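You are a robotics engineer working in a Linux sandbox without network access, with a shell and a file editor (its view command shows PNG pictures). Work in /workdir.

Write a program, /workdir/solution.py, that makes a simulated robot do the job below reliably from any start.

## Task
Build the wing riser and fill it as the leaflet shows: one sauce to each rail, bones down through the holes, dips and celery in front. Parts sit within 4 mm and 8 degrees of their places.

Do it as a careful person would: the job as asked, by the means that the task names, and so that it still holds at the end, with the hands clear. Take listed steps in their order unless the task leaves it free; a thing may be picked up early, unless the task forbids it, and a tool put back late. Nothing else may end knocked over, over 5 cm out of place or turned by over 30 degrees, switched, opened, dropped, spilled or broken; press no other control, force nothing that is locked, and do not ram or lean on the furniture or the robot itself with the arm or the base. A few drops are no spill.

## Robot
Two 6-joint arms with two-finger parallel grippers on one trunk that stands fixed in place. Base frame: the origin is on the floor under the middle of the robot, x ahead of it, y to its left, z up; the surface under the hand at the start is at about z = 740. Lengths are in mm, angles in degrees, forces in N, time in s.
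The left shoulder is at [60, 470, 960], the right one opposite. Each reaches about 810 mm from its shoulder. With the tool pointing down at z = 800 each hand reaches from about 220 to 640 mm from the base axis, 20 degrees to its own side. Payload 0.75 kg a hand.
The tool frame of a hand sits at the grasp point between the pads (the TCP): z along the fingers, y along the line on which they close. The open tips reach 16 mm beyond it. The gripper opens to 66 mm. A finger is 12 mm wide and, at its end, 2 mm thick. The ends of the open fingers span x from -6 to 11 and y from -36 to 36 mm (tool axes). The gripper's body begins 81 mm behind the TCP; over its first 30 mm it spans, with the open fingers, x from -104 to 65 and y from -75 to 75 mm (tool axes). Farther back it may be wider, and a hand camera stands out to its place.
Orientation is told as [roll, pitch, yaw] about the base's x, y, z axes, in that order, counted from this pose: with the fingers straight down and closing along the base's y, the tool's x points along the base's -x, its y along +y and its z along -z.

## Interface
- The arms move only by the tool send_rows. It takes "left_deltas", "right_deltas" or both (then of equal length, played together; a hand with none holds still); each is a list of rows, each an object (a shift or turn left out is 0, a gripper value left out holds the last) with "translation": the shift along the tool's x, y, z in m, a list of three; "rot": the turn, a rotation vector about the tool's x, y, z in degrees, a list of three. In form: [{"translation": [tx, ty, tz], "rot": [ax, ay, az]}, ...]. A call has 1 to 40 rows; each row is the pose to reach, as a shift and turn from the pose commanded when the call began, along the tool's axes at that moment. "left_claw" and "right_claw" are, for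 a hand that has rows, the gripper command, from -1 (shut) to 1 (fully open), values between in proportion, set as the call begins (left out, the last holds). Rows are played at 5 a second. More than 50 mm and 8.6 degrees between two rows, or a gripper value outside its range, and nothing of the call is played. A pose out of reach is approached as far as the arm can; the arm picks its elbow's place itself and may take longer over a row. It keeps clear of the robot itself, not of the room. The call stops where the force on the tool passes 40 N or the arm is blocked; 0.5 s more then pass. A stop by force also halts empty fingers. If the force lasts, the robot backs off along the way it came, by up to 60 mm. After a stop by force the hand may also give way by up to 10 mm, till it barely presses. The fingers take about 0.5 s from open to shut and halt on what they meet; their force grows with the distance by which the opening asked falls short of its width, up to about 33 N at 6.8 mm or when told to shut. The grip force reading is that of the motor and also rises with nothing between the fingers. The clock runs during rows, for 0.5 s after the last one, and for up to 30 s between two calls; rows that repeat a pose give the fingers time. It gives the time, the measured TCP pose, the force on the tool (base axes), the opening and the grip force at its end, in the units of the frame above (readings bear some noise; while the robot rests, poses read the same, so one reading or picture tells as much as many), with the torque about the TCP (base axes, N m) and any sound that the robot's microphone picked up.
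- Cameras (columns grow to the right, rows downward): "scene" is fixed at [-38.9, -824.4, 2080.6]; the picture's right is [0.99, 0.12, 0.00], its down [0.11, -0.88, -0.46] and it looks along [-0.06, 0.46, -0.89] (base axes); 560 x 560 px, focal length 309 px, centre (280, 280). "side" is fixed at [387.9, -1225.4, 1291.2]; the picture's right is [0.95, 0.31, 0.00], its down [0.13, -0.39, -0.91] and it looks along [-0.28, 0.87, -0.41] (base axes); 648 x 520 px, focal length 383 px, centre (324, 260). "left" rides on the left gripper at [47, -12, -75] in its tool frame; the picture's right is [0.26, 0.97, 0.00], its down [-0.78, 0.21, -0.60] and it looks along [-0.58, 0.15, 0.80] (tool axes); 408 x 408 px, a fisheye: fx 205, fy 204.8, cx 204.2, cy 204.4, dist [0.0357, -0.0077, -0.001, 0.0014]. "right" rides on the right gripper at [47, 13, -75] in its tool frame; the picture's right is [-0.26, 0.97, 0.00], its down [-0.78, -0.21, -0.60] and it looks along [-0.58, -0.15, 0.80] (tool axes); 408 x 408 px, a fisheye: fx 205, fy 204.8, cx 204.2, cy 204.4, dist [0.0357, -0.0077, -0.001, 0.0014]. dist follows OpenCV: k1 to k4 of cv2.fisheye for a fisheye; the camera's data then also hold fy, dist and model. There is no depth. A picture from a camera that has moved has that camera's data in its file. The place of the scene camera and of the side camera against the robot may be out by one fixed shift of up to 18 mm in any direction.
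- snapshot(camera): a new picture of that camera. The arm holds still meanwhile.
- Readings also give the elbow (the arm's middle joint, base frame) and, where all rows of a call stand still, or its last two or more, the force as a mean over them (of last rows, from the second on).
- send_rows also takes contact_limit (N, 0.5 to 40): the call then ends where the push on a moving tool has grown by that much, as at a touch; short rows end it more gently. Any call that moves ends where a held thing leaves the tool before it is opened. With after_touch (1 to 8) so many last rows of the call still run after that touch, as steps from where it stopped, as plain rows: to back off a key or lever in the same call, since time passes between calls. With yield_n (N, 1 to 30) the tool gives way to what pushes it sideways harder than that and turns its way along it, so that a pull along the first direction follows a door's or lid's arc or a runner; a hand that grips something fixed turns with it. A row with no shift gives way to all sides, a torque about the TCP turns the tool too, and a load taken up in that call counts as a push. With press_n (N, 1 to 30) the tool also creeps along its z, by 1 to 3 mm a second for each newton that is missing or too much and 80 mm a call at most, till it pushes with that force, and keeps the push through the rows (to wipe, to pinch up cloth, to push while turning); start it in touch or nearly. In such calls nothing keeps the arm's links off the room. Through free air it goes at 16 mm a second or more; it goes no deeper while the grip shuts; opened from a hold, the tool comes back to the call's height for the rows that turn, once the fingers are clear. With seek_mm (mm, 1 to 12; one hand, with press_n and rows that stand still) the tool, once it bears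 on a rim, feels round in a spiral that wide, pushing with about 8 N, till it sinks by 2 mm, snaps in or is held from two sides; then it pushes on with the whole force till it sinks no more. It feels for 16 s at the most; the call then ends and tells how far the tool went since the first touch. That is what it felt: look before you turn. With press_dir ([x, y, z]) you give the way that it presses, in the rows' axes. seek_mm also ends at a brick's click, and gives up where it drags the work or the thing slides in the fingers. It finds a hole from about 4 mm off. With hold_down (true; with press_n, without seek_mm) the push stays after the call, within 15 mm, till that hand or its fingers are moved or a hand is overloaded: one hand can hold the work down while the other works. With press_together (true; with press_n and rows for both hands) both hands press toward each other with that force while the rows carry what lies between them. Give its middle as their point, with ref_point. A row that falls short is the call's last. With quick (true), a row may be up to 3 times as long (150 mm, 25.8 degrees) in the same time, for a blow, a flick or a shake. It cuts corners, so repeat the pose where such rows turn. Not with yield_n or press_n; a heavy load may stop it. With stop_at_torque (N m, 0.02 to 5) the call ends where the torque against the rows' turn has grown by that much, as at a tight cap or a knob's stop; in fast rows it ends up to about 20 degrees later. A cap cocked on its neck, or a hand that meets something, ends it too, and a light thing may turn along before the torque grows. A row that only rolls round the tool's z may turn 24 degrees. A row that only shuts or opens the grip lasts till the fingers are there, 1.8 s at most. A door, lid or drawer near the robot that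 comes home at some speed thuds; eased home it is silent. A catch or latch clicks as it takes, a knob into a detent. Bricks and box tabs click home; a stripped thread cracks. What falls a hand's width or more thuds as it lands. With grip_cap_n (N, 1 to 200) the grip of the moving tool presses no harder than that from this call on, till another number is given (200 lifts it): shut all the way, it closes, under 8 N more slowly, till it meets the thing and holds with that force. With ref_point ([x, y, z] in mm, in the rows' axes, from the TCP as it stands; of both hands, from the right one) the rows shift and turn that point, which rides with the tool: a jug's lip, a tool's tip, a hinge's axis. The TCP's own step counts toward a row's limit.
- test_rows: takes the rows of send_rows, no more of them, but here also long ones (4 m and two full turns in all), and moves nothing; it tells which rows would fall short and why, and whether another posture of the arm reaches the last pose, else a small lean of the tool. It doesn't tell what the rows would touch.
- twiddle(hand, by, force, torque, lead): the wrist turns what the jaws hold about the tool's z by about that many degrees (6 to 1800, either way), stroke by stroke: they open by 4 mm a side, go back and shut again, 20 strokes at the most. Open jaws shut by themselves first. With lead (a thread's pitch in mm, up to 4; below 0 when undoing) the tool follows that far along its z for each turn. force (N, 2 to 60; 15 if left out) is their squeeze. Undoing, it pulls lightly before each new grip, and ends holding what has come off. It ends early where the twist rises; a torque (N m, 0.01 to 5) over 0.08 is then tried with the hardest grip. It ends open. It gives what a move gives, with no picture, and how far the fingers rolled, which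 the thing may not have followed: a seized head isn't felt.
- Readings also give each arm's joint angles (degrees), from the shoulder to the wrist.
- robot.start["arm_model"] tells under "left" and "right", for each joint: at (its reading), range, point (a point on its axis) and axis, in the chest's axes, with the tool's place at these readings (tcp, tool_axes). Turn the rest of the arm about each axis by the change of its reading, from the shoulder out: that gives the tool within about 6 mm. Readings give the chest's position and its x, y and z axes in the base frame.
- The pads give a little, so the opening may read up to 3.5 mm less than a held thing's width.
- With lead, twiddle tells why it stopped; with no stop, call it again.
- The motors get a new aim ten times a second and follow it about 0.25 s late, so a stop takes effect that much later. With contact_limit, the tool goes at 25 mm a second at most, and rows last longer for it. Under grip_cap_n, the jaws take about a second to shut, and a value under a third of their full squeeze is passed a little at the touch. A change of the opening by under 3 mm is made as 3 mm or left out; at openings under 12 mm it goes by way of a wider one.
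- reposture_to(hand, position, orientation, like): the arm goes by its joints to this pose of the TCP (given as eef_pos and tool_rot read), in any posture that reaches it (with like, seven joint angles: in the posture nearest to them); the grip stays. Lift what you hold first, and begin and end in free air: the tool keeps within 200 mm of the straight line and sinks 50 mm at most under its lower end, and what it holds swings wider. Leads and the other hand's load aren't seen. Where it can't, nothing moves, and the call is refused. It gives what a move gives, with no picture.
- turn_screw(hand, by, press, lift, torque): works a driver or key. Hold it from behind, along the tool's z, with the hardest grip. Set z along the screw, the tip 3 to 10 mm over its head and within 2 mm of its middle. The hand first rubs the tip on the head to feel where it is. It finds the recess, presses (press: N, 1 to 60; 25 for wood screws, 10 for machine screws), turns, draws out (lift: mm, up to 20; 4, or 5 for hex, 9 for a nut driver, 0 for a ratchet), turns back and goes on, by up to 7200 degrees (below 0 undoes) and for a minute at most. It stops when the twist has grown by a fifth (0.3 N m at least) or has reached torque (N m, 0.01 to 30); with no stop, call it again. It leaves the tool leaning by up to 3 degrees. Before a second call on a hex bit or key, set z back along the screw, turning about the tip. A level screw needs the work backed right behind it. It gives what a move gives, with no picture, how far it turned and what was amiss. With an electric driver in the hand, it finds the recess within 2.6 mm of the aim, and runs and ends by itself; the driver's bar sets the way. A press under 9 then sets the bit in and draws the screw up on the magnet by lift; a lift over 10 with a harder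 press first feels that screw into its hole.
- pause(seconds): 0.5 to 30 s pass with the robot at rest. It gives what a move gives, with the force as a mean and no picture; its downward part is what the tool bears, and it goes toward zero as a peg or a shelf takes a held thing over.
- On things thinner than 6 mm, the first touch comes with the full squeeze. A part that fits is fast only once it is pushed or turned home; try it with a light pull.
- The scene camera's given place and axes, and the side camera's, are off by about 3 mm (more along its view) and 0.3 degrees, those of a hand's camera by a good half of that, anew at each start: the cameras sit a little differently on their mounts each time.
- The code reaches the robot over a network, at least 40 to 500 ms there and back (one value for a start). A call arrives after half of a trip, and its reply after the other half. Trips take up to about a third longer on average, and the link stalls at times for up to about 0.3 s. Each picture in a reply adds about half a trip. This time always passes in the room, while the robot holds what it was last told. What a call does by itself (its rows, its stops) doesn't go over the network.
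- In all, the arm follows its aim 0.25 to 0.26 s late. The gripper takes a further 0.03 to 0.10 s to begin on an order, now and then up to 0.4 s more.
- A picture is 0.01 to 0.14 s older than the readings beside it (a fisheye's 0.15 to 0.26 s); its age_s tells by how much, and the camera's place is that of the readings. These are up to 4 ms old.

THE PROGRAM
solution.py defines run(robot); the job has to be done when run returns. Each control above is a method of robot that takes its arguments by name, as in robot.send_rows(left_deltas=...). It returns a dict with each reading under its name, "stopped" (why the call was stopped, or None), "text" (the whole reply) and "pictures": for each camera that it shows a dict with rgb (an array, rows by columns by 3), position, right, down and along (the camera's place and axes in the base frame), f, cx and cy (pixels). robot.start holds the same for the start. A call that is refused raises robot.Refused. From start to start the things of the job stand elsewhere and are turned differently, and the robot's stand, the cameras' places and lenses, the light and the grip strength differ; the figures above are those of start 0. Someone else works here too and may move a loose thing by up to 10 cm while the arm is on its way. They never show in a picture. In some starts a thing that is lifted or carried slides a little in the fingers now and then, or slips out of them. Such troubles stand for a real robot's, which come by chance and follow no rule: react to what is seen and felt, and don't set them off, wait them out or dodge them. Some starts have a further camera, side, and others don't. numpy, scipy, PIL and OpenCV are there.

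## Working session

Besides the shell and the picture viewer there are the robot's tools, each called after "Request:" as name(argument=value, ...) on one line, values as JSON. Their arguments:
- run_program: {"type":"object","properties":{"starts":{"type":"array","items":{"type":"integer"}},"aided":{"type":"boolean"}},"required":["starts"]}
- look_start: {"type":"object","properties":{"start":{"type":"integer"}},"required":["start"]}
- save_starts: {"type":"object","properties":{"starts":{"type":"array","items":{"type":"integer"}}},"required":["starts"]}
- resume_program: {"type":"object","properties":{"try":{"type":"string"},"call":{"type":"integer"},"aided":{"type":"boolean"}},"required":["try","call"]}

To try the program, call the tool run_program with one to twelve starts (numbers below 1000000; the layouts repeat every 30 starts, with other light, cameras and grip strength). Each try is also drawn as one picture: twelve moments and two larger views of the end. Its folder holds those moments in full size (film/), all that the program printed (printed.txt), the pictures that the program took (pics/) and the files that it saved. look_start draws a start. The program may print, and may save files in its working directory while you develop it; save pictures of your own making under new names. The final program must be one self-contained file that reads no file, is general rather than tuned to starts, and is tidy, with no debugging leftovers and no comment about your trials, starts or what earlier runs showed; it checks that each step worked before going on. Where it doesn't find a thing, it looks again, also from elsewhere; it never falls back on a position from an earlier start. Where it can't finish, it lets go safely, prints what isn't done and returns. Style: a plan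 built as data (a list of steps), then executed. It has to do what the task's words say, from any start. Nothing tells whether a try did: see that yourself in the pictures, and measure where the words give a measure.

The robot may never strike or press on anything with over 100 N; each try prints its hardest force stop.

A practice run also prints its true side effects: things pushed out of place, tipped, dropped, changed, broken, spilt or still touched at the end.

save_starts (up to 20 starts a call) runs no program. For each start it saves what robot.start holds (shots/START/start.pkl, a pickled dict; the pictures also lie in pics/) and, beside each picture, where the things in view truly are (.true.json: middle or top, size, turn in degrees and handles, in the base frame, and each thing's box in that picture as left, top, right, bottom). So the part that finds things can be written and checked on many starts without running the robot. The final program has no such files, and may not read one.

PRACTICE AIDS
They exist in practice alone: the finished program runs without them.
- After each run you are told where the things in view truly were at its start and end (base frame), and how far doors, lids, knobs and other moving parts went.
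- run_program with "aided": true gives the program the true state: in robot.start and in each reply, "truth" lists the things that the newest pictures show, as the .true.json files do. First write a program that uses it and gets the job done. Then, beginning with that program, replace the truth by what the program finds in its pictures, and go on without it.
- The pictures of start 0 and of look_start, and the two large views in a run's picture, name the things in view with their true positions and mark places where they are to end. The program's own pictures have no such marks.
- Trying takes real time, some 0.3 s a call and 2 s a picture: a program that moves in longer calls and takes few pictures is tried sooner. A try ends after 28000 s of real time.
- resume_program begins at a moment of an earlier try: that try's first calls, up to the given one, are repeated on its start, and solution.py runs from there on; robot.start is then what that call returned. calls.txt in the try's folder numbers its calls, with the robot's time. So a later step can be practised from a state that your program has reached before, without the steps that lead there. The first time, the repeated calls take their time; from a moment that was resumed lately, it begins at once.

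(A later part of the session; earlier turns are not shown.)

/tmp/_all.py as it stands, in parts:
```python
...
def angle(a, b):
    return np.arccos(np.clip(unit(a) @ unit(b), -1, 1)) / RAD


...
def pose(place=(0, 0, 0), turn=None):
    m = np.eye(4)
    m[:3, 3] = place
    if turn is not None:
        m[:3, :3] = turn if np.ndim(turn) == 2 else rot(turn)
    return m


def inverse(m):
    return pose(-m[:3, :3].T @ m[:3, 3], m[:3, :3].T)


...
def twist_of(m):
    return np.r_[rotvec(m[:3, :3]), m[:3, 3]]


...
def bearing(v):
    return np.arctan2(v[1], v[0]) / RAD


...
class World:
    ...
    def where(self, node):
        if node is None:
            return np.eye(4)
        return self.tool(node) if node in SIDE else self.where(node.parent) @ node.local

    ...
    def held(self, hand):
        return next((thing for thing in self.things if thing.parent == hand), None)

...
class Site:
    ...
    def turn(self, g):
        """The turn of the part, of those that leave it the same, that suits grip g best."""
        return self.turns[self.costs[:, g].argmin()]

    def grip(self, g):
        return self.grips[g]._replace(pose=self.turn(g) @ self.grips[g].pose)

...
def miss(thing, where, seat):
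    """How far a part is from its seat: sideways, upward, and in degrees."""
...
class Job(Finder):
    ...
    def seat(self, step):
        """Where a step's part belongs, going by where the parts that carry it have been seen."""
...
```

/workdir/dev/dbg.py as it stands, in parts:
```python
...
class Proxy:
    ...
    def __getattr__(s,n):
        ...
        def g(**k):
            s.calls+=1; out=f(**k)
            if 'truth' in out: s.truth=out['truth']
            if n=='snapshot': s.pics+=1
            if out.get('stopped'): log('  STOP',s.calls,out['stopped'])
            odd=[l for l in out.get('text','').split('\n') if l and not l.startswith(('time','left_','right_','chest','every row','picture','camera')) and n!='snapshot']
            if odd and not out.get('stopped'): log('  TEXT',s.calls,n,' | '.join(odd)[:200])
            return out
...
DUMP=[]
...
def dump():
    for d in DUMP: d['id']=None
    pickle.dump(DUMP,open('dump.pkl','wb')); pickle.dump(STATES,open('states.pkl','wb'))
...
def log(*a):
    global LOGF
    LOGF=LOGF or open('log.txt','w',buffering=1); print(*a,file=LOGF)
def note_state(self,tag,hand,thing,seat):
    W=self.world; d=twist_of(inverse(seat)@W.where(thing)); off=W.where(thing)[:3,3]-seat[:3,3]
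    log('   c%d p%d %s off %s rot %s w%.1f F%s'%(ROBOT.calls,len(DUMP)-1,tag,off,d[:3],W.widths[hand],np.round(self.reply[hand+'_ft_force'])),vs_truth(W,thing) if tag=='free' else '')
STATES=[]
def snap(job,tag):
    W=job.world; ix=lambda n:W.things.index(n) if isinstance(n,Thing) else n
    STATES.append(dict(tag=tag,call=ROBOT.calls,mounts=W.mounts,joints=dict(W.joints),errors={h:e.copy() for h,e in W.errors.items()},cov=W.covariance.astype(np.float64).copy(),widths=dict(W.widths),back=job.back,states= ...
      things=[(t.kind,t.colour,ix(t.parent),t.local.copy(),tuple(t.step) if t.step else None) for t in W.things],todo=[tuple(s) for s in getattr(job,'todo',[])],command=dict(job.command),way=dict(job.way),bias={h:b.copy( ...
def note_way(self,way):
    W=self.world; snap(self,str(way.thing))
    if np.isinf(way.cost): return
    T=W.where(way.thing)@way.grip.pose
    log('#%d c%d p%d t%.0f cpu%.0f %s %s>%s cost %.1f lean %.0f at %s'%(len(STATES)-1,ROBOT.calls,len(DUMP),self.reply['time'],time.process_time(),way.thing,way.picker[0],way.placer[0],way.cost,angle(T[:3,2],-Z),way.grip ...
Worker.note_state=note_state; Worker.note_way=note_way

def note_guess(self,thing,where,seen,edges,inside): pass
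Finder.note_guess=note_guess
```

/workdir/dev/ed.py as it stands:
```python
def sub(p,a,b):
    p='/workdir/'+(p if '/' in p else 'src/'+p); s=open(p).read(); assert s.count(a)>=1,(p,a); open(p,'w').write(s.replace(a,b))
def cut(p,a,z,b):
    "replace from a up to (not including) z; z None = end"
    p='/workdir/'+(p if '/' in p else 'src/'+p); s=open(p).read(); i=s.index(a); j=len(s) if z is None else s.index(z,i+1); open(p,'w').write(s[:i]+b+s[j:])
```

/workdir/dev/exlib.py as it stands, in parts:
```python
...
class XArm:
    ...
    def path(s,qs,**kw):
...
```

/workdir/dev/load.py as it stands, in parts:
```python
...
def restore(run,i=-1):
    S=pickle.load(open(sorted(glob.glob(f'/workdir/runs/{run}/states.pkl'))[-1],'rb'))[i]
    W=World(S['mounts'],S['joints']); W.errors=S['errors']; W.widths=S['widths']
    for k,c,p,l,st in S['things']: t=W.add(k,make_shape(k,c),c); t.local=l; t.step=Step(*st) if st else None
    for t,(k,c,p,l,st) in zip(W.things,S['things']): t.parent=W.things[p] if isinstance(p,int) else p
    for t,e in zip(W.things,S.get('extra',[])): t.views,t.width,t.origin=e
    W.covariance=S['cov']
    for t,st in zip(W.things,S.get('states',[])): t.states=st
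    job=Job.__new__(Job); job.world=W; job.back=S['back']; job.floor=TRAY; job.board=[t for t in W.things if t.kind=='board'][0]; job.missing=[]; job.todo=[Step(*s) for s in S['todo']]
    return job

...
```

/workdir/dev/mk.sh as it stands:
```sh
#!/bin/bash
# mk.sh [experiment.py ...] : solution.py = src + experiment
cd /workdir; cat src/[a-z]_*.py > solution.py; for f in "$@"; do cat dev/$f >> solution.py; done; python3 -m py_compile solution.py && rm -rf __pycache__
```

```bash
cd /workdir/dev; cat > /tmp/e.py <<'E'
import sys; sys.path.insert(0,'/workdir/dev')
from ed import *
cut('dev/dbg.py',"def note_state(",None,'''STATES=[]
def snap(job,tag):
    W=job.world; ix=lambda n:(W.things.index(n) if n in W.things else None) if isinstance(n,Thing) else n
    STATES.append(dict(tag=tag,call=ROBOT.calls,mounts=W.mounts,joints=dict(W.joints),errors={h:e.copy() for h,e in W.errors.items()},cov=W.covariance.astype(np.float64).copy(),widths=dict(W.widths),back=job.back,front=job.front,states=[t.states for t in W.things],extra=[(t.views,t.width,t.origin) for t in W.things],greys=job.greys,
      things=[(t.kind,t.colour,ix(t.parent),t.local.copy(),tuple(t.step) if t.step else None) for t in W.things],todo=[tuple(s) for s in getattr(job,'todo',[])],command=dict(job.command),way=dict(job.way),bias={h:b.copy() for h,b in job.bias.items()}))
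def at(job): return 'c%d p%d t%.0f'%(ROBOT.calls,len(DUMP),job.reply['time'])
def wrap_method(cls,name,before=None,after=None):
    f=getattr(cls,name)
    def g(self,*a,**k):
        if before: before(self,*a,**k)
        r=f(self,*a,**k)
        if after: after(self,r,*a,**k)
        return r
    setattr(cls,name,g)
LAST={}
def lean(W,thing,grip): return angle((W.where(thing)@grip.pose)[:3,2],-Z)
wrap_method(Job,'best_way',after=lambda s,r,*a,**k:LAST.update(cost=r.cost))
wrap_method(Job,'carry_out',lambda s,step:(snap(s,'step'),log('#%d %s cpu%.0f STEP %d %s %s'%(len(STATES)-1,at(s),time.process_time(),20-len(s.todo),step.kind,step.colour))))
wrap_method(Job,'pick_up',lambda s,h,t,g:log('  %s pick %s cost %.1f lean %.0f at %s'%(at(s),h[0],LAST['cost'],lean(s.world,t,g),g.pose[:3,3])))
wrap_method(Job,'hand_over',lambda s,h,t,g,m:(snap(s,'over'),log('  #%d %s over cost %.1f at %s'%(len(STATES)-1,at(s),LAST['cost'],g.pose[:3,3]))))
wrap_method(Job,'take',after=lambda s,r,h,t,g:log('    %s took w%.1f f%.1f local %s'%(at(s),s.world.widths[h],s.reply[h+'_finger_force'],twist_of(t.local@g.pose))))
def put(s,h,t,p,turn):
    snap(s,'put'); LAST.update(seat=lambda:p.seat()@turn,hand=h,thing=t); log('  #%d %s put %s cost %.1f tilt %.0f'%(len(STATES)-1,at(s),h[0],LAST['cost'],angle(turn[:3,2],Z)))
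def state(s,tag):
    W=s.world; t=LAST['thing']; h=LAST['hand']; seat=LAST['seat'](); d=twist_of(inverse(seat)@W.where(t))
    log('    %s %s off %s rot %s w%.1f F%s'%(at(s),tag,W.where(t)[:3,3]-seat[:3,3],d[:3],W.widths[h],np.round(s.reply[h+'_ft_force'])))
wrap_method(Job,'put_down',put,lambda s,*a:(state(s,'free'),LAST.pop('thing')))
wrap_method(Job,'settle',after=lambda s,r,h,tool,within,tries=4,**k:tries==5 and state(s,'over'))
wrap_method(Job,'check_hold',after=lambda s,r,h,*b:(s.world.held(h) not in r and log('    %s HOLD NOT SEEN'%at(s)),LAST.pop('shaken',0) and state(s,'down')))
wrap_method(World,'moved',lambda s,h,q,shaken=False:shaken and LAST.update(shaken=1))
wrap_method(Job,'draw_nearer',lambda s,t,h,d:log('  %s draw %s from %s'%(at(s),t,s.world.where(t)[:3,3])),lambda s,r,t,h,d:log('  %s drawn to %s yaw %.1f'%(at(s),s.world.where(t)[:3,3],bearing(s.world.where(t)[:3,0]))))
wrap_method(Job,'recover',lambda s,t:(snap(s,'trouble'),log('  #%d %s TROUBLE %s'%(len(STATES)-1,at(s),t)),TROUBLES.append('%d:%s'%(20-len(s.todo),str(t)[:70]))))
wrap_method(Job,'search',after=lambda s,r,v:log('  %s searched, missing %s'%(at(s),[str(t) for t in s.missing] if len(s.missing)<6 else len(s.missing))))
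wrap_method(Job,'inspect',after=lambda s,r:log('  %s inspected'%at(s),'; '.join('%s v%d %.1f %.1f %.0f'%(t.kind[:3],t.views,*miss(t,s.world.where(t),s.seat(t.step))) for t in s.world.things if t.step)))
wrap_method(Job,'__init__',after=lambda s,*a:LAST.update(job=s))
TROUBLES=[]
_run=run
def run(robot):
    global ROBOT
    import traceback
    ROBOT=Proxy(robot)
    try: _run(ROBOT)
    except Exception as e: log(traceback.format_exc()); print('CRASH',repr(e))
    job=LAST['job']; print(at(job),'cpu%.0f'%time.process_time(),TROUBLES[:8]); snap(job,'end'); dump()
''')
sub('dev/load.py',"job.missing=[];","job.missing=[]; job.front=S.get('front',300);")
E
python3 /tmp/e.py; ./mk.sh dbg.py; rm -rf ../runs/00* ../runs/01[0-2]*; df -h /workdir | tail -1
```

```text
/dev/vda        252G  2.1G   80G   3% /
```

Request:
run_program(starts=[30,42,45,44])

```text
start 30: the program ran to its end; ended at 949 s after 796 calls; force stops 0; side effects: none; picture: runs/016_start30/film.png
truly, at the start (base frame, mm): wing riser board middle [499.0, 7.0, 752.0], turned -93.0 degrees; drip pan middle [415.0, 268.0, 752.0], turned -90.0 degrees; stepped side middle [419.0, 427.0, 802.0], turned -90.0 degrees; stepped side middle [419.0, 383.0, 802.0], turned -90.0 degrees; wing rail middle [520.0, 315.0, 757.0], turned -90.0 degrees; buffalo chicken lollipop middle [501.0, -248.0, 760.0], turned -92.0 degrees; buffalo chicken lollipop middle [599.0, -312.0, 760.0], turned -92.0 degrees; buffalo chicken lollipop middle [404.0, -184.0, 760.0], turned -92.0 degrees; wing rail middle [576.0, 315.0, 757.0], turned -90.0 degrees; barbecue chicken lollipop middle [603.0, -192.0, 760.0], turned -92.0 degrees; barbecue chicken lollipop middle [401.0, -244.0, 760.0], turned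 -92.0 degrees; barbecue chicken lollipop middle [499.0, -308.0, 760.0], turned -92.0 degrees; wing rail middle [632.0, 315.0, 757.0], turned -90.0 degrees; lemon chicken lollipop middle [399.0, -304.0, 760.0], turned -92.0 degrees; lemon chicken lollipop middle [503.0, -188.0, 760.0], turned -92.0 degrees; lemon chicken lollipop middle [601.0, -251.0, 760.0], turned -92.0 degrees
truly, at the end (base frame, mm): wing riser board middle [500.0, 7.0, 752.0], turned -93.0 degrees; drip pan middle [541.0, 4.0, 768.0], turned 88.0 degrees; stepped side middle [544.0, 103.0, 806.0], turned -93.0 degrees; stepped side middle [536.0, -92.0, 806.0], turned -93.0 degrees; wing rail middle [493.0, 8.0, 815.0], turned -93.0 degrees; buffalo chicken lollipop middle [501.0, -249.0, 760.0], turned -92.0 degrees; buffalo chicken lollipop middle [598.0, -313.0, 760.0], turned -92.0 degrees; buffalo chicken lollipop middle [403.0, -185.0, 760.0], turned -92.0 degrees; wing rail middle [541.0, 5.0, 835.0], turned -92.0 degrees; barbecue chicken lollipop middle [603.0, -193.0, 760.0], turned -92.0 degrees; barbecue chicken lollipop middle [401.0, -245.0, 760.0], turned -92.0 degrees; barbecue chicken lollipop middle [498.0, -309.0, 760.0], turned -92.0 degrees; wing rail middle [586.0, 4.0, 855.0], turned -92.0 degrees; lemon chicken lollipop middle [596.0, -39.0, 869.0], turned -37.0 degrees; lemon chicken lollipop middle [588.0, 2.0, 857.0], turned -102.0 degrees; lemon chicken lollipop middle [588.0, 61.0, 857.0], turned 34.0 degrees
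Stopped: no hand can bring the yellow lollipop to its place.
Not done: yellow lollipop, brown lollipop, brown lollipop, brown lollipop, red lollipop, red lollipop, red lollipop, pale cup, red cup, green cup, celery, celery.
c796 p242 t949 cpu101 ["0:the pan doesn't go into its place", '5:the rail is not where it was', '5:the rail is not where it was', '6:the yellow lollipop is not where it was', "8:the yellow lollipop doesn't go into its place", "8:the yellow lollipop doesn't go into its place", "8:the yellow lollipop doesn't go into its place", "8:the yellow lollipop doesn't go into its place"]

start 42: the program ran to its end; ended at 160 s after 282 calls; force stops 0; side effects: none; picture: runs/016_start42/film.png
truly, at the start (base frame, mm): wing riser board middle [558.0, 57.0, 752.0], turned -92.0 degrees; drip pan middle [465.0, 328.0, 752.0], turned -93.0 degrees; stepped side middle [477.0, 486.0, 802.0], turned -93.0 degrees; stepped side middle [475.0, 442.0, 802.0], turned -93.0 degrees; wing rail middle [572.0, 369.0, 757.0], turned -93.0 degrees; buffalo chicken lollipop middle [545.0, -217.0, 760.0], turned -89.0 degrees; buffalo chicken lollipop middle [646.0, -275.0, 760.0], turned -89.0 degrees; buffalo chicken lollipop middle [443.0, -160.0, 760.0], turned -89.0 degrees; wing rail middle [628.0, 367.0, 757.0], turned -93.0 degrees; barbecue chicken lollipop middle [643.0, -155.0, 760.0], turned -89.0 degrees; barbecue chicken lollipop middle [445.0, -219.0, 760.0], turned -89.0 degrees; barbecue chicken lollipop middle [546.0, -277.0, 760.0], turned -89.0 degrees; wing rail middle [684.0, 364.0, 757.0], turned -93.0 degrees; lemon chicken lollipop middle [446.0, -279.0, 760.0], turned -89.0 degrees; lemon chicken lollipop middle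 [543.0, -157.0, 760.0], turned -89.0 degrees; lemon chicken lollipop middle [645.0, -214.0, 760.0], turned -89.0 degrees
truly, at the end (base frame, mm): wing riser board middle [558.0, 57.0, 752.0], turned -92.0 degrees; drip pan middle [465.0, 329.0, 752.0], turned -93.0 degrees; stepped side middle [477.0, 486.0, 802.0], turned -93.0 degrees; stepped side middle [475.0, 442.0, 802.0], turned -93.0 degrees; wing rail middle [572.0, 369.0, 757.0], turned -93.0 degrees; buffalo chicken lollipop middle [545.0, -217.0, 760.0], turned -89.0 degrees; buffalo chicken lollipop middle [646.0, -275.0, 760.0], turned -89.0 degrees; buffalo chicken lollipop middle [443.0, -160.0, 760.0], turned -89.0 degrees; wing rail middle [628.0, 367.0, 757.0], turned -93.0 degrees; barbecue chicken lollipop middle [643.0, -155.0, 760.0], turned -89.0 degrees; barbecue chicken lollipop middle [445.0, -219.0, 760.0], turned -89.0 degrees; barbecue chicken lollipop middle [546.0, -277.0, 760.0], turned -89.0 degrees; wing rail middle [684.0, 364.0, 757.0], turned -93.0 degrees; lemon chicken lollipop middle [446.0, -279.0, 760.0], turned -89.0 degrees; lemon chicken lollipop middle [543.0, -157.0, 760.0], turned -89.0 degrees; lemon chicken lollipop middle [645.0, -214.0, 760.0], turned -89.0 degrees
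Stopped: no clear way for the left hand.
Not done: pan, side, side, rail, rail, rail, yellow lollipop, yellow lollipop, yellow lollipop, brown lollipop, brown lollipop, brown lollipop, red lollipop, red lollipop, red lollipop, pale cup, red cup, green cup, celery, celery.
c282 p31 t160 cpu50 ['0:no clear way for the left hand', '0:no clear way for the left hand', '0:no clear way for the left hand', '0:no clear way for the left hand', '0:no clear way for the left hand', '0:no clear way for the left hand']

start 45: the program ran to its end; ended at 983 s after 829 calls; force stops 0; side effects: none; picture: runs/016_start45/film.png
truly, at the start (base frame, mm): wing riser board middle [522.0, 117.0, 752.0], turned -89.0 degrees; drip pan middle [472.0, 367.0, 752.0], turned -89.0 degrees; stepped side middle [474.0, 526.0, 802.0], turned -89.0 degrees; stepped side middle [475.0, 482.0, 802.0], turned -89.0 degrees; wing rail middle [577.0, 415.0, 757.0], turned -89.0 degrees; buffalo chicken lollipop middle [557.0, -141.0, 760.0], turned -89.0 degrees; buffalo chicken lollipop middle [658.0, -199.0, 760.0], turned -89.0 degrees; buffalo chicken lollipop middle [456.0, -83.0, 760.0], turned -89.0 degrees; wing rail middle [632.0, 416.0, 757.0], turned -89.0 degrees; barbecue chicken lollipop middle [656.0, -79.0, 760.0], turned -89.0 degrees; barbecue chicken lollipop middle [457.0, -143.0, 760.0], turned -89.0 degrees; barbecue chicken lollipop middle [558.0, -201.0, 760.0], turned -89.0 degrees; wing rail middle [688.0, 416.0, 757.0], turned -89.0 degrees; lemon chicken lollipop middle [458.0, -203.0, 760.0], turned -89.0 degrees; lemon chicken lollipop middle [556.0, -81.0, 760.0], turned -89.0 degrees; lemon chicken lollipop middle [657.0, -139.0,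 760.0], turned -89.0 degrees
truly, at the end (base frame, mm): wing riser board middle [522.0, 117.0, 752.0], turned -89.0 degrees; drip pan middle [471.0, 367.0, 752.0], turned -89.0 degrees; stepped side middle [474.0, 526.0, 802.0], turned -89.0 degrees; stepped side middle [475.0, 482.0, 802.0], turned -89.0 degrees; wing rail middle [576.0, 415.0, 757.0], turned -89.0 degrees; buffalo chicken lollipop middle [557.0, -141.0, 760.0], turned -89.0 degrees; buffalo chicken lollipop middle [658.0, -199.0, 760.0], turned -89.0 degrees; buffalo chicken lollipop middle [456.0, -83.0, 760.0], turned -89.0 degrees; wing rail middle [632.0, 416.0, 757.0], turned -89.0 degrees; barbecue chicken lollipop middle [656.0, -79.0, 760.0], turned -89.0 degrees; barbecue chicken lollipop middle [457.0, -143.0, 760.0], turned -89.0 degrees; barbecue chicken lollipop middle [558.0, -201.0, 760.0], turned -89.0 degrees; wing rail middle [688.0, 416.0, 757.0], turned -89.0 degrees; lemon chicken lollipop middle [458.0, -203.0, 760.0], turned -89.0 degrees; lemon chicken lollipop middle [556.0, -81.0, 760.0], turned -89.0 degrees; lemon chicken lollipop middle [657.0, -139.0, 760.0], turned -89.0 degrees
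Stopped: no clear way for the left hand.
Not done: pan, side, side, rail, rail, rail, yellow lollipop, yellow lollipop, yellow lollipop, brown lollipop, brown lollipop, brown lollipop, red lollipop, red lollipop, red lollipop, pale cup, red cup, green cup, celery, celery.
c829 p181 t983 cpu158 ['0:no clear way for the left hand', '0:no clear way for the left hand', '0:no clear way for the left hand', '0:no clear way for the left hand', '0:no clear way for the left hand', '0:no clear way for the left hand']

start 44: the program ran to its end; ended at 259 s after 287 calls; force stops 0; side effects: none; picture: runs/016_start44/film.png
truly, at the start (base frame, mm): wing riser board middle [470.0, -48.0, 752.0], turned -88.0 degrees; drip pan middle [405.0, 222.0, 752.0], turned -91.0 degrees; stepped side middle [411.0, 381.0, 802.0], turned -91.0 degrees; stepped side middle [411.0, 337.0, 802.0], turned -91.0 degrees; wing rail middle [511.0, 267.0, 757.0], turned -91.0 degrees; buffalo chicken lollipop middle [514.0, -319.0, 760.0], turned -92.0 degrees; buffalo chicken lollipop middle [612.0, -383.0, 760.0], turned -92.0 degrees; buffalo chicken lollipop middle [417.0, -256.0, 760.0], turned -92.0 degrees; wing rail middle [567.0, 267.0, 757.0], turned -91.0 degrees; barbecue chicken lollipop middle [617.0, -264.0, 760.0], turned -92.0 degrees; barbecue chicken lollipop middle [414.0, -315.0, 760.0], turned -92.0 degrees; barbecue chicken lollipop middle [512.0, -379.0, 760.0], turned -92.0 degrees; wing rail middle [623.0, 266.0, 757.0], turned -91.0 degrees; lemon chicken lollipop middle [412.0, -375.0, 760.0], turned -92.0 degrees; lemon chicken lollipop middle [517.0, -259.0, 760.0], turned -92.0 degrees; lemon chicken lollipop middle [614.0, -323.0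, 760.0], turned -92.0 degrees
truly, at the end (base frame, mm): wing riser board middle [470.0, -48.0, 752.0], turned -88.0 degrees; drip pan middle [405.0, 223.0, 752.0], turned -91.0 degrees; stepped side middle [411.0, 381.0, 802.0], turned -91.0 degrees; stepped side middle [411.0, 337.0, 802.0], turned -91.0 degrees; wing rail middle [511.0, 267.0, 757.0], turned -91.0 degrees; buffalo chicken lollipop middle [514.0, -319.0, 760.0], turned -92.0 degrees; buffalo chicken lollipop middle [612.0, -383.0, 760.0], turned -92.0 degrees; buffalo chicken lollipop middle [417.0, -256.0, 760.0], turned -92.0 degrees; wing rail middle [567.0, 267.0, 757.0], turned -91.0 degrees; barbecue chicken lollipop middle [617.0, -264.0, 760.0], turned -92.0 degrees; barbecue chicken lollipop middle [414.0, -315.0, 760.0], turned -92.0 degrees; barbecue chicken lollipop middle [512.0, -379.0, 760.0], turned -92.0 degrees; wing rail middle [623.0, 266.0, 757.0], turned -91.0 degrees; lemon chicken lollipop middle [412.0, -375.0, 760.0], turned -92.0 degrees; lemon chicken lollipop middle [517.0, -259.0, 760.0], turned -92.0 degrees; lemon chicken lollipop middle [614.0, -323.0, 760.0], turned -92.0 degrees
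Stopped: no clear way for the left hand.
Not done: pan, side, side, rail, rail, rail, yellow lollipop, yellow lollipop, yellow lollipop, brown lollipop, brown lollipop, brown lollipop, red lollipop, red lollipop, red lollipop, pale cup, red cup, green cup, celery, celery.
c287 p31 t259 cpu52 ['0:no clear way for the left hand', '0:no clear way for the left hand', '0:no clear way for the left hand', '0:no clear way for the left hand', '0:no clear way for the left hand', '0:no clear way for the left hand']
```

```bash
cd /workdir/runs; cut -c1-190 016_start30/log.txt | head -150; head -20 016_start42/log.txt | cut -c1-250; head -20 016_start45/log.txt | cut -c1-250
```

```text
  TEXT 4 send_rows left joints allow a turn about the tool's z of: [170.0, -170.0]
  TEXT 6 send_rows right joints allow a turn about the tool's z of: [170.0, -170.0]
  TEXT 8 send_rows left joints allow a turn about the tool's z of: [210.0, -140.0]
  TEXT 11 send_rows left joints allow a turn about the tool's z of: [220.0, -120.0]
  TEXT 14 send_rows left joints allow a turn about the tool's z of: [260.0, -80.0]
  TEXT 17 send_rows left joints allow a turn about the tool's z of: [200.0, -140.0]
  TEXT 20 send_rows left joints allow a turn about the tool's z of: [170.0, -170.0]
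  TEXT 22 send_rows right joints allow a turn about the tool's z of: [140.0, -200.0]
  TEXT 25 send_rows right joints allow a turn about the tool's z of: [100.0, -240.0]
  TEXT 28 send_rows right joints allow a turn about the tool's z of: [40.0, -300.0]
  TEXT 31 send_rows right joints allow a turn about the tool's z of: [70.0, -280.0]
  TEXT 34 send_rows right joints allow a turn about the tool's z of: [170.0, -170.0]
  TEXT 36 send_rows left joints allow a turn about the tool's z of: [150.0, -190.0]
  TEXT 39 send_rows left joints allow a turn about the tool's z of: [180.0, -160.0]
  TEXT 42 send_rows left joints allow a turn about the tool's z of: [150.0, -190.0]
  TEXT 45 send_rows left joints allow a turn about the tool's z of: [160.0, -190.0]
  TEXT 48 send_rows left joints allow a turn about the tool's z of: [190.0, -150.0]
  c49 p13 t52 searched, missing 14
  TEXT 51 send_rows left joints allow a turn about the tool's z of: [170.0, -170.0]
  TEXT 53 send_rows right joints allow a turn about the tool's z of: [190.0, -160.0]
  TEXT 56 send_rows right joints allow a turn about the tool's z of: [210.0, -130.0]
  TEXT 59 send_rows right joints allow a turn about the tool's z of: [190.0, -150.0]
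  TEXT 62 send_rows right joints allow a turn about the tool's z of: [200.0, -140.0]
  TEXT 65 send_rows right joints allow a turn about the tool's z of: [220.0, -120.0]
  c66 p18 t80 searched, missing []
  TEXT 68 send_rows right joints allow a turn about the tool's z of: [170.0, -170.0]
#0 c68 p18 t90 cpu27 STEP 0 pan None
  c68 p18 t90 pick l cost 0.3 lean 30 at [-62.5   5.5  17.5]
  TEXT 69 send_rows left joints allow a turn about the tool's z of: [170.0, -170.0]
  TEXT 71 send_rows left joints allow a turn about the tool's z of: [120.0, -220.0]
  TEXT 73 send_rows left joints allow a turn about the tool's z of: [130.0, -220.0]
  TEXT 75 send_rows left joints allow a turn about the tool's z of: [130.0, -220.0]
  TEXT 77 send_rows left joints allow a turn about the tool's z of: [130.0, -220.0]
  TEXT 78 send_rows left joints allow a turn about the tool's z of: [130.0, -220.0]
    c78 p21 t101 took w2.5 f30.8 local [-0.  -0.5 -0.  -0.8  0.  -1.4]
  TEXT 79 send_rows left joints allow a turn about the tool's z of: [120.0, -220.0]
  #1 c80 p22 t103 put l cost 0.3 tilt 0
  TEXT 82 send_rows left joints allow a turn about the tool's z of: [280.0, -60.0]
  TEXT 84 send_rows left joints allow a turn about the tool's z of: [280.0, -60.0]
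  TEXT 86 send_rows left joints allow a turn about the tool's z of: [280.0, -60.0]
  TEXT 87 send_rows left joints allow a turn about the tool's z of: [280.0, -60.0]
    c87 p24 t114 over off [ 0.7 -0.5  9.9] rot [-0.1 -0.1 -0.3] w2.5 F[-5.  5. -1.]
  TEXT 88 send_rows left joints allow a turn about the tool's z of: [280.0, -60.0]
  TEXT 89 send_rows left joints allow a turn about the tool's z of: [280.0, -60.0]
  TEXT 90 send_rows left joints allow a turn about the tool's z of: [280.0, -60.0]
    c91 p25 t118 down off [ 1.3 -2.9  3.4] rot [-1.4 -0.2  0.2] w2.5 F[-1.  2.  6.]
  TEXT 92 send_rows left joints allow a turn about the tool's z of: [280.0, -60.0]
  TEXT 94 send_rows left joints allow a turn about the tool's z of: [280.0, -60.0]
  TEXT 96 send_rows left joints allow a turn about the tool's z of: [280.0, -60.0]
  TEXT 97 send_rows left joints allow a turn about the tool's z of: [280.0, -60.0]
    c97 p27 t123 over off [0.5 0.4 8.3] rot [0.1 0.  0.2] w2.5 F[-6.  5. -0.]
  TEXT 98 send_rows left joints allow a turn about the tool's z of: [280.0, -60.0]
  TEXT 99 send_rows left joints allow a turn about the tool's z of: [280.0, -60.0]
  TEXT 100 send_rows left joints allow a turn about the tool's z of: [280.0, -60.0]
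    c101 p28 t127 down off [ 1.5 -2.6  3.9] rot [-1.2 -0.5  0.2] w2.5 F[ 3. -3.  6.]
  TEXT 102 send_rows left joints allow a turn about the tool's z of: [280.0, -60.0]
  TEXT 104 send_rows left joints allow a turn about the tool's z of: [280.0, -60.0]
  TEXT 106 send_rows left joints allow a turn about the tool's z of: [280.0, -60.0]
  TEXT 107 send_rows left joints allow a turn about the tool's z of: [280.0, -60.0]
    c107 p30 t132 over off [ 0.2 -1.   8.1] rot [-0.1 -0.2 -0.2] w2.5 F[ 6. -5. -2.]
  TEXT 108 send_rows left joints allow a turn about the tool's z of: [280.0, -60.0]
  TEXT 109 send_rows left joints allow a turn about the tool's z of: [280.0, -60.0]
  TEXT 110 send_rows left joints allow a turn about the tool's z of: [280.0, -60.0]
    c111 p31 t136 down off [ 1.6 -2.4  3.9] rot [-1.  -0.5 -0.1] w2.5 F[0. 0. 8.]
  TEXT 112 send_rows left joints allow a turn about the tool's z of: [280.0, -60.0]
  TEXT 114 send_rows left joints allow a turn about the tool's z of: [280.0, -60.0]
  TEXT 116 send_rows left joints allow a turn about the tool's z of: [280.0, -60.0]
  TEXT 117 send_rows left joints allow a turn about the tool's z of: [280.0, -60.0]
  TEXT 118 send_rows left joints allow a turn about the tool's z of: [280.0, -60.0]
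  TEXT 119 send_rows left joints allow a turn about the tool's z of: [280.0, -60.0]
  TEXT 120 send_rows left joints allow a turn about the tool's z of: [280.0, -60.0]
  TEXT 121 send_rows left joints allow a turn about the tool's z of: [280.0, -60.0]
    c121 p33 t145 over off [-2.2  0.6  6.1] rot [0.1 0.5 0. ] w2.5 F[-2.  1. -4.]
  TEXT 122 send_rows left joints allow a turn about the tool's z of: [280.0, -60.0]
  TEXT 123 send_rows left joints allow a turn about the tool's z of: [280.0, -60.0]
  TEXT 124 send_rows left joints allow a turn about the tool's z of: [280.0, -60.0]
    c125 p34 t149 down off [ 1.1 -2.2  3.9] rot [-1.  -0.3  0.2] w2.5 F[ 1. -0.  7.]
  TEXT 126 send_rows left joints allow a turn about the tool's z of: [280.0, -60.0]
  #2 c126 p34 t151 TROUBLE the pan doesn't go into its place
#3 c127 p35 t151 cpu31 STEP 0 pan None
  #4 c127 p35 t151 put l cost 0.4 tilt 0
  TEXT 129 send_rows left joints allow a turn about the tool's z of: [290.0, -60.0]
  TEXT 131 send_rows left joints allow a turn about the tool's z of: [280.0, -60.0]
  TEXT 133 send_rows left joints allow a turn about the tool's z of: [280.0, -60.0]
    c133 p37 t155 over off [-0.5 -0.5 10.1] rot [-0.1  0.  -0. ] w2.5 F[ 1. -1. -1.]
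  TEXT 134 send_rows left joints allow a turn about the tool's z of: [280.0, -60.0]
  TEXT 135 send_rows left joints allow a turn about the tool's z of: [280.0, -60.0]
  TEXT 136 send_rows left joints allow a turn about the tool's z of: [280.0, -60.0]
    c137 p38 t158 down off [ 1.3 -2.2  3.8] rot [-0.9 -0.2 -0. ] w2.5 F[-5.  5.  2.]
  TEXT 138 send_rows left joints allow a turn about the tool's z of: [290.0, -60.0]
  TEXT 140 send_rows left joints allow a turn about the tool's z of: [290.0, -60.0]
  TEXT 142 send_rows left joints allow a turn about the tool's z of: [280.0, -60.0]
    c142 p40 t162 over off [-0.5  0.8 10.5] rot [-0.1  0.1  0.1] w2.5 F[ 2. -0.  0.]
  TEXT 143 send_rows left joints allow a turn about the tool's z of: [280.0, -60.0]
  TEXT 144 send_rows left joints allow a turn about the tool's z of: [280.0, -60.0]
  TEXT 145 send_rows left joints allow a turn about the tool's z of: [280.0, -60.0]
    c146 p41 t166 down off [ 1.2 -0.6  1.3] rot [ 0.2 -0.   0.3] w2.5 F[-1.  3.  5.]
  TEXT 147 send_rows left joints allow a turn about the tool's z of: [280.0, -60.0]
  TEXT 148 send_rows left joints allow a turn about the tool's z of: [280.0, -60.0]
    c149 p42 t170 free off [ 0.9 -0.9  0.8] rot [-0.1  0.2  0.4] w21.5 F[ 6. -4. -1.]
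#5 c149 p42 t170 cpu32 STEP 1 side None
  c149 p42 t170 pick l cost 2.7 lean 36 at [39.5  0.  86.5]
  TEXT 150 send_rows left joints allow a turn about the tool's z of: [280.0, -60.0]
  TEXT 152 send_rows left joints allow a turn about the tool's z of: [180.0, -160.0]
  TEXT 154 send_rows left joints allow a turn about the tool's z of: [180.0, -160.0]
  TEXT 156 send_rows left joints allow a turn about the tool's z of: [180.0, -160.0]
  TEXT 158 send_rows left joints allow a turn about the tool's z of: [180.0, -160.0]
  TEXT 159 send_rows left joints allow a turn about the tool's z of: [180.0, -160.0]
    c159 p45 t182 took w8.0 f31.1 local [-0.   0.3 -0.  -0.2 -0.   1.2]
  TEXT 160 send_rows left joints allow a turn about the tool's z of: [180.0, -160.0]
  #6 c161 p46 t184 over cost 2.6 at [-15.7   0.   63.5]
  TEXT 163 send_rows left joints allow a turn about the tool's z of: [260.0, -80.0]
  TEXT 165 send_rows right joints allow a turn about the tool's z of: [170.0, -170.0]
  TEXT 167 send_rows right joints allow a turn about the tool's z of: [260.0, -80.0]
  TEXT 169 send_rows right joints allow a turn about the tool's z of: [260.0, -80.0]
  TEXT 171 send_rows right joints allow a turn about the tool's z of: [260.0, -80.0]
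  TEXT 173 send_rows right joints allow a turn about the tool's z of: [260.0, -80.0]
  TEXT 174 send_rows right joints allow a turn about the tool's z of: [260.0, -80.0]
    c174 p50 t201 took w8.0 f31.1 local [-0.  -0.  -0.   0.4 -0.   0.5]
  TEXT 175 send_rows left joints allow a turn about the tool's z of: [260.0, -80.0]
  TEXT 176 send_rows left joints allow a turn about the tool's z of: [260.0, -80.0]
  TEXT 178 send_rows left joints allow a turn about the tool's z of: [170.0, -170.0]
  #7 c179 p51 t208 put r cost 0.5 tilt 0
  TEXT 181 send_rows right joints allow a turn about the tool's z of: [40.0, -310.0]
  TEXT 183 send_rows left joints allow a turn about the tool's z of: [270.0, -70.0]
  TEXT 186 send_rows right joints allow a turn about the tool's z of: [40.0, -310.0]
  TEXT 189 send_rows right joints allow a turn about the tool's z of: [30.0, -310.0]
  TEXT 190 send_rows right joints allow a turn about the tool's z of: [30.0, -310.0]
    c190 p55 t226 over off [-0.1 -0.1 14.9] rot [ 0.2 -0.2  0.1] w8.0 F[1. 1. 1.]
  TEXT 191 send_rows right joints allow a turn about the tool's z of: [30.0, -310.0]
  TEXT 192 send_rows right joints allow a turn about the tool's z of: [30.0, -310.0]
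  TEXT 193 send_rows right joints allow a turn about the tool's z of: [30.0, -310.0]
    c194 p56 t230 down off [0.4 0.  1.1] rot [ 0.4  0.2 -0.1] w8.0 F[-3. -4.  4.]
  TEXT 196 send_rows right joints allow a turn about the tool's z of: [30.0, -310.0]
  TEXT 197 send_rows right joints allow a turn about the tool's z of: [30.0, -310.0]
  TEXT 201 send_rows left joints allow a turn about the tool's z of: [170.0, -170.0]
    c201 p59 t239 free off [0.4 0.  0.4] rot [ 0.1 -0.3 -0.3] w25.0 F[ 2.  3. -3.]
#8 c201 p59 t239 cpu37 STEP 2 side None
  c201 p59 t239 pick l cost 0.0 lean 12 at [-11.2   0.   67.5]
  TEXT 203 send_rows right joints allow a turn about the tool's z of: [170.0, -170.0]
  TEXT 204 send_rows left joints allow a turn about the tool's z of: [170.0, -170.0]
  TEXT 206 send_rows left joints allow a turn about the tool's z of: [180.0, -160.0]
  TEXT 208 send_rows left joints allow a turn about the tool's z of: [180.0, -160.0]
  TEXT 210 send_rows left joints allow a turn about the tool's z of: [180.0, -160.0]
  TEXT 212 send_rows left joints allow a turn about the tool's z of: [180.0, -160.0]
  TEXT 213 send_rows left joints allow a turn about the tool's z of: [180.0, -160.0]
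    c213 p62 t255 took w8.0 f31.4 local [ 0.   0.  -0.   0.5 -0.   0. ]
  TEXT 214 send_rows left joints allow a turn about the tool's z of: [180.0, -160.0]
  #9 c215 p63 t257 put l cost 0.0 tilt 0
  TEXT 217 send_rows left joints allow a turn about the tool's z of: [210.0, -130.0]
  TEXT 4 send_rows left joints allow a turn about the tool's z of: [170.0, -170.0]
  TEXT 6 send_rows right joints allow a turn about the tool's z of: [170.0, -170.0]
  TEXT 8 send_rows left joints allow a turn about the tool's z of: [210.0, -140.0]
  TEXT 11 send_rows left joints allow a turn about the tool's z of: [240.0, -100.0]
  TEXT 14 send_rows left joints allow a turn about the tool's z of: [260.0, -90.0]
  TEXT 17 send_rows left joints allow a turn about the tool's z of: [220.0, -120.0]
  TEXT 20 send_rows left joints allow a turn about the tool's z of: [170.0, -170.0]
  TEXT 22 send_rows right joints allow a turn about the tool's z of: [130.0, -210.0]
  TEXT 25 send_rows right joints allow a turn about the tool's z of: [70.0, -270.0]
  TEXT 28 send_rows right joints allow a turn about the tool's z of: [50.0, -290.0]
  TEXT 31 send_rows right joints allow a turn about the tool's z of: [70.0, -270.0]
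  TEXT 34 send_rows right joints allow a turn about the tool's z of: [170.0, -170.0]
  TEXT 36 send_rows left joints allow a turn about the tool's z of: [160.0, -180.0]
  TEXT 39 send_rows left joints allow a turn about the tool's z of: [200.0, -140.0]
  TEXT 42 send_rows left joints allow a turn about the tool's z of: [180.0, -170.0]
  TEXT 45 send_rows left joints allow a turn about the tool's z of: [160.0, -180.0]
  TEXT 48 send_rows left joints allow a turn about the tool's z of: [210.0, -140.0]
  c49 p13 t51 searched, missing 14
  TEXT 51 send_rows left joints allow a turn about the tool's z of: [170.0, -170.0]
  TEXT 53 send_rows right joints allow a turn about the tool's z of: [170.0, -170.0]
  TEXT 4 send_rows left joints allow a turn about the tool's z of: [170.0, -170.0]
  TEXT 6 send_rows right joints allow a turn about the tool's z of: [170.0, -170.0]
  TEXT 8 send_rows left joints allow a turn about the tool's z of: [210.0, -140.0]
  TEXT 11 send_rows left joints allow a turn about the tool's z of: [240.0, -110.0]
  TEXT 14 send_rows left joints allow a turn about the tool's z of: [230.0, -120.0]
  TEXT 17 send_rows left joints allow a turn about the tool's z of: [170.0, -180.0]
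  TEXT 20 send_rows left joints allow a turn about the tool's z of: [170.0, -170.0]
  TEXT 22 send_rows right joints allow a turn about the tool's z of: [120.0, -220.0]
  TEXT 25 send_rows right joints allow a turn about the tool's z of: [100.0, -240.0]
  TEXT 28 send_rows right joints allow a turn about the tool's z of: [50.0, -290.0]
  TEXT 31 send_rows right joints allow a turn about the tool's z of: [70.0, -280.0]
  TEXT 34 send_rows right joints allow a turn about the tool's z of: [170.0, -170.0]
  TEXT 36 send_rows left joints allow a turn about the tool's z of: [140.0, -200.0]
  TEXT 39 send_rows left joints allow a turn about the tool's z of: [170.0, -170.0]
  TEXT 42 send_rows left joints allow a turn about the tool's z of: [140.0, -210.0]
  TEXT 45 send_rows left joints allow a turn about the tool's z of: [140.0, -210.0]
  TEXT 48 send_rows left joints allow a turn about the tool's z of: [190.0, -150.0]
  c49 p13 t64 searched, missing 14
  TEXT 51 send_rows left joints allow a turn about the tool's z of: [170.0, -170.0]
  TEXT 53 send_rows right joints allow a turn about the tool's z of: [170.0, -170.0]
```

```bash
cd /workdir; sed -i "s/if l and not l.startswith/if l and 'joints allow' not in l and not l.startswith/" dev/dbg.py; sed -i '/joints allow/d' runs/016*/log.txt; cd runs; sed -n '/STEP 3/,$p' 016_start30/log.txt | cut -c1-150 | sed 's/\([[ ]\) */\1/g' | head -120; for s in 42 45 44; do head -8 016_start$s/log.txt | cut -c1-250; done
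```

```text
#10 c285 p89 t328 cpu44 STEP 3 rail None
 c285 p89 t328 pick l cost 0.1 lean 30 at [0. 4. 11.9]
 c295 p92 t340 took w35.2 f31.2 local [0. -0. 0. 1.3 0. -0.8]
 #11 c297 p93 t342 put l cost 0.0 tilt 0
 c307 p97 t361 over off [-0.3 0.8 17. ] rot [0.1 0.4 0.1] w35.2 F[-2. 0. 1.]
 c311 p98 t364 down off [-1.2 -0.1 0.1] rot [0. 0.1 0.2] w35.2 F[-7. 6. 4.]
 c318 p101 t374 free off [-1.1 0.3 0.7] rot [-0. 0.3 0.1] w46.2 F[6. -4. -1.]
#12 c318 p101 t374 cpu49 STEP 4 rail None
 c318 p101 t374 pick l cost 0.4 lean 36 at [0. 34.7 11.5]
 c328 p104 t386 took w35.0 f31.6 local [-0. -0. -0. -1.1 -0. 0.4]
 #13 c330 p105 t387 put l cost 0.1 tilt 0
 c345 p109 t406 over off [0.7 0.6 16.6] rot [0.2 -0.1 0.2] w35.0 F[-5. 2. 0.]
 c349 p110 t409 down off [0.4 -1. 0.7] rot [-0.2 -0. 0.2] w35.0 F[2. -0. 3.]
 c356 p113 t418 free off [0.4 -0.7 0.3] rot [-0.1 0.8 0.2] w46.0 F[5. -3. -1.]
#14 c356 p113 t418 cpu52 STEP 5 rail None
 c356 p113 t418 draw rail from [636.8 314.1 752.3]
 #15 c371 p117 t438 TROUBLE the rail is not where it was
 c385 p121 t450 searched, missing []
#16 c387 p121 t454 cpu57 STEP 5 rail None
 c387 p121 t454 draw rail from [638.5 313.9 752.8]
 #17 c401 p125 t471 TROUBLE the rail is not where it was
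 c415 p129 t483 searched, missing []
#18 c417 p129 t487 cpu62 STEP 5 rail None
 c417 p129 t487 pick l cost 3.0 lean 48 at [0. 80.9 10.4]
 c430 p132 t502 took w35.0 f31.3 local [0. 0.2 0. -1.1 0. 1.3]
 #19 c432 p133 t503 put l cost 1.4 tilt 0
 c446 p137 t521 over off [-0.6 0.1 16.4] rot [0. -0.2 -0. ] w35.0 F[1. -1. -0.]
 c450 p138 t525 down off [0.1 -2.2 0.8] rot [-0.2 0.1 0.2] w35.0 F[6. -2. 5.]
 c457 p141 t534 free off [0.5 -1. 0.4] rot [-0. 0.4 0.5] w46.0 F[7. -3. -1.]
#20 c457 p141 t534 cpu65 STEP 6 lollipop yellow
 c457 p141 t534 pick r cost 0.9 lean 17 at [-5.6 -1. 1.9]
 c469 p144 t554 took w32.0 f6.3 local [-0. -0.3 -0. 0.2 -0. -2.1]
 #21 c471 p145 t556 put r cost 0.0 tilt 0
 c478 p147 t566 over off [0.9 -0.6 47.1] rot [-0. 0.1 0. ] w31.8 F[2. 4. -2.]
 c482 p148 t571 HOLD NOT SEEN
 c482 p148 t571 down off [0.1 -1.1 0.6] rot [0.4 -0.2 -0.2] w31.8 F[-5. -6. 4.]
 #22 c485 p149 t575 TROUBLE the yellow lollipop is not where it was
 c499 p153 t592 searched, missing []
#23 c501 p153 t596 cpu71 STEP 6 lollipop yellow
#24 c501 p153 t596 cpu71 STEP 7 lollipop yellow
 c501 p153 t596 pick r cost 2.5 lean 25 at [-9.4 0. -40.4]
 c511 p156 t610 took w8.0 f5.6 local [0. 0.4 0. 2.2 0. -0.7]
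 #25 c513 p157 t612 over cost 2.2 at [3.5 0. 4.9]
 c527 p161 t634 took w32.5 f5.5 local [-0. 0.1 0. 0.8 -0. -1. ]
 #26 c532 p162 t643 put l cost 0.0 tilt 0
 c538 p164 t650 over off [-0.2 0.1 47.8] rot [0. 0. 0.1] w32.8 F[8. -6. -1.]
 c542 p165 t656 down off [-0.5 -0.1 -0.6] rot [0. -0. -0.2] w32.5 F[1. -0. 2.]
 c545 p166 t659 free off [-1.2 1. -0.6] rot [0.3 0.7 -0.2] w46.5 F[6. -4. -1.]
#27 c545 p166 t659 cpu77 STEP 8 lollipop yellow
 c545 p166 t659 pick r cost 0.0 lean 31 at [-4.9 0. 3.5]
 c557 p169 t673 took w33.2 f5.1 local [0. -0.1 0. -0.2 -0. -1.9]
 #28 c559 p170 t675 put r cost 0.0 tilt 0
 c566 p172 t686 over off [0.7 -0.8 47.6] rot [-0.4 -0.2 -0.2] w33.2 F[0. -0. 2.]
 c570 p173 t691 HOLD NOT SEEN
 c570 p173 t691 down off [1.9 -1.2 3.9] rot [0. -0.6 -0.3] w33.0 F[-4. -4. 3.]
 c572 p174 t693 HOLD NOT SEEN
 c574 p175 t694 HOLD NOT SEEN
 c575 p175 t696 over off [-0.2 -0.3 47.1] rot [-0.1 0.1 -0. ] w33.0 F[0. 1. 1.]
 c579 p176 t700 HOLD NOT SEEN
 c579 p176 t700 down off [0.7 0.9 3.8] rot [0.2 -0.2 0. ] w33.0 F[-2. -4. 3.]
 c581 p177 t702 HOLD NOT SEEN
 c583 p178 t704 HOLD NOT SEEN
 c584 p178 t705 over off [0.1 -0.2 46.5] rot [-0.3 0.1 -0.1] w33.0 F[1. 1. 2.]
 c588 p179 t710 HOLD NOT SEEN
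 c588 p179 t710 down off [1.6 1.8 3.8] rot [0.1 -0.2 0.3] w33.0 F[-4. -4. 4.]
 c590 p180 t712 HOLD NOT SEEN
 c592 p181 t713 HOLD NOT SEEN
 c595 p181 t717 over off [0.9 0.2 48.4] rot [0.2 -0.1 -0.1] w33.0 F[-1. -2. -2.]
 c599 p182 t722 HOLD NOT SEEN
 c599 p182 t722 down off [0.8 0.6 3.8] rot [0.1 -0.3 0.1] w33.0 F[-3. -6. 4.]
 #29 c600 p182 t724 TROUBLE the yellow lollipop doesn't go into its place
 c601 p183 t724 HOLD NOT SEEN
#30 c601 p183 t724 cpu82 STEP 8 lollipop yellow
 #31 c601 p183 t724 put r cost 0.0 tilt 0
 c605 p184 t734 HOLD NOT SEEN
 c607 p185 t736 HOLD NOT SEEN
 c608 p185 t737 over off [0.6 -0.4 48.1] rot [-0.1 0.2 -0.1] w33.0 F[-5. -3. 1.]
 c612 p186 t742 HOLD NOT SEEN
 c612 p186 t742 down off [0.8 0.5 3.6] rot [0.2 -0.5 0.5] w33.0 F[-4. -1. 4.]
 c614 p187 t744 HOLD NOT SEEN
 c616 p188 t746 HOLD NOT SEEN
 c618 p188 t748 over off [-0.3 -0.3 47.8] rot [0. 0.2 -0.1] w33.0 F[-5. -2. 1.]
 c622 p189 t752 HOLD NOT SEEN
 c622 p189 t752 down off [0.5 0.7 3.6] rot [-0.1 -0.6 0.2] w33.0 F[-4. -3. 5.]
 c624 p190 t755 HOLD NOT SEEN
 c626 p191 t756 HOLD NOT SEEN
 c627 p191 t757 over off [-0.7 -0.2 46.4] rot [0.3 0.3 0.2] w33.0 F[-1. -0. 1.]
 c631 p192 t762 HOLD NOT SEEN
 c631 p192 t762 down off [1.1 0.6 3.6] rot [-0.2 -0.6 0. ] w33.0 F[-5. -2. 3.]
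 c633 p193 t764 HOLD NOT SEEN
 c635 p194 t765 HOLD NOT SEEN
 c636 p194 t767 over off [0.5 0.4 48.4] rot [0. 0.2 -0.1] w33.0 F[1. 1. 2.]
 c640 p195 t771 HOLD NOT SEEN
 c640 p195 t771 down off [0.9 -0.2 3.5] rot [0.2 -0.3 0.2] w33.0 F[-5. -2. 4.]
 #32 c641 p195 t774 TROUBLE the yellow lollipop doesn't go into its place
 c642 p196 t774 HOLD NOT SEEN
#33 c642 p196 t774 cpu85 STEP 8 lollipop yellow
 #34 c642 p196 t774 put r cost 0.0 tilt 0
 c645 p197 t775 HOLD NOT SEEN
 c647 p198 t776 HOLD NOT SEEN
 c648 p198 t778 over off [-1.1 0.1 46.8] rot [0.1 0.1 0.3] w33.0 F[0. 0. 1.]
 c652 p199 t782 HOLD NOT SEEN
 c652 p199 t782 down off [0.2 -0.1 3.5] rot [0.2 -0.4 0.3] w33.0 F[-4. -2. 4.]
 c654 p200 t784 HOLD NOT SEEN
 c656 p201 t786 HOLD NOT SEEN
 c657 p201 t787 over off [-0.6 0.4 48.8] rot [-0. 0. 0.1] w33.0 F[-4. -2. 1.]
 c661 p202 t792 HOLD NOT SEEN
 c661 p202 t792 down off [1.2 0.2 3.5] rot [-0. -0.6 0.1] w33.0 F[-5. -2. 4.]
 c663 p203 t794 HOLD NOT SEEN
 c665 p204 t796 HOLD NOT SEEN
 c666 p204 t797 over off [0.5 -0.4 48.1] rot [-0.1 0.2 -0.1] w33.0 F[-4. -2. 2.]
 c670 p205 t801 HOLD NOT SEEN
 c670 p205 t801 down off [0.5 0.4 3.4] rot [0.1 -0.3 0.2] w33.0 F[-4. -2. 5.]
 c672 p206 t804 HOLD NOT SEEN
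 c674 p207 t805 HOLD NOT SEEN
 c675 p207 t807 over off [-0.4 0.1 48.2] rot [0.2 0.2 0.1] w33.0 F[0. 0. 1.]
 c679 p208 t811 HOLD NOT SEEN
 c679 p208 t811 down off [0.6 0.7 3.5] rot [0.1 -0.5 0.3] w33.0 F[-3. -2. 3.]
 #35 c680 p208 t813 TROUBLE the yellow lollipop doesn't go into its place
 c681 p209 t813 HOLD NOT SEEN
  c49 p13 t51 searched, missing 14
  c66 p18 t79 searched, missing []
#0 c68 p18 t89 cpu26 STEP 0 pan None
  c68 p18 t89 pick l cost 0.3 lean 30 at [-62.5   5.5  17.5]
    c78 p21 t100 took w2.6 f26.6 local [ 0.  -0.4  0.  -1.2 -0.   0.2]
  #1 c80 p22 t102 put l cost 0.0 tilt 0
  TEXT 81 test_rows left hand would fall short: row 28 (row 28: joint 2 at its end (1 is at the shoulder); short by 10.0 mm and 328.0 degrees; another posture of the arm reaches the last pose)
  TEXT 82 test_rows left hand would fall short: row 29 (row 29: the arm is stretched; short by 10.0 mm and 328.0 degrees; another posture of the arm reaches the last pose)
  c49 p13 t64 searched, missing 14
  c66 p18 t98 searched, missing ['pale cup', 'red lollipop', 'yellow lollipop', 'brown lollipop', 'red lollipop']
  c83 p23 t125 searched, missing ['pale cup', 'red lollipop', 'yellow lollipop', 'brown lollipop', 'red lollipop']
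  c100 p28 t146 searched, missing ['pale cup', 'red lollipop', 'brown lollipop', 'red lollipop']
  c117 p33 t170 searched, missing ['pale cup', 'red lollipop', 'brown lollipop', 'red lollipop']
  c134 p38 t192 searched, missing ['pale cup', 'red lollipop']
  c151 p43 t217 searched, missing ['pale cup', 'red lollipop']
  c168 p48 t238 searched, missing ['pale cup', 'red lollipop']
  c49 p13 t66 searched, missing 14
  c66 p18 t102 searched, missing []
#0 c68 p18 t113 cpu28 STEP 0 pan None
  c68 p18 t113 pick l cost 0.3 lean 30 at [62.5 -5.5 17.5]
    c79 p21 t128 took w2.4 f28.2 local [ 0.  -0.5 -0.  -1.   0.  -1.3]
  #1 c81 p22 t130 put l cost 0.2 tilt 0
  TEXT 82 test_rows left hand would fall short: row 29 (row 29: joint 2 at its end (1 is at the shoulder); short by 9.0 mm and 325.0 degrees; another posture of the arm reaches the last pose)
  TEXT 83 test_rows left hand would fall short: row 30 (row 30: the arm is stretched; short by 10.0 mm and 326.0 degrees; another posture of the arm reaches the last pose)
```

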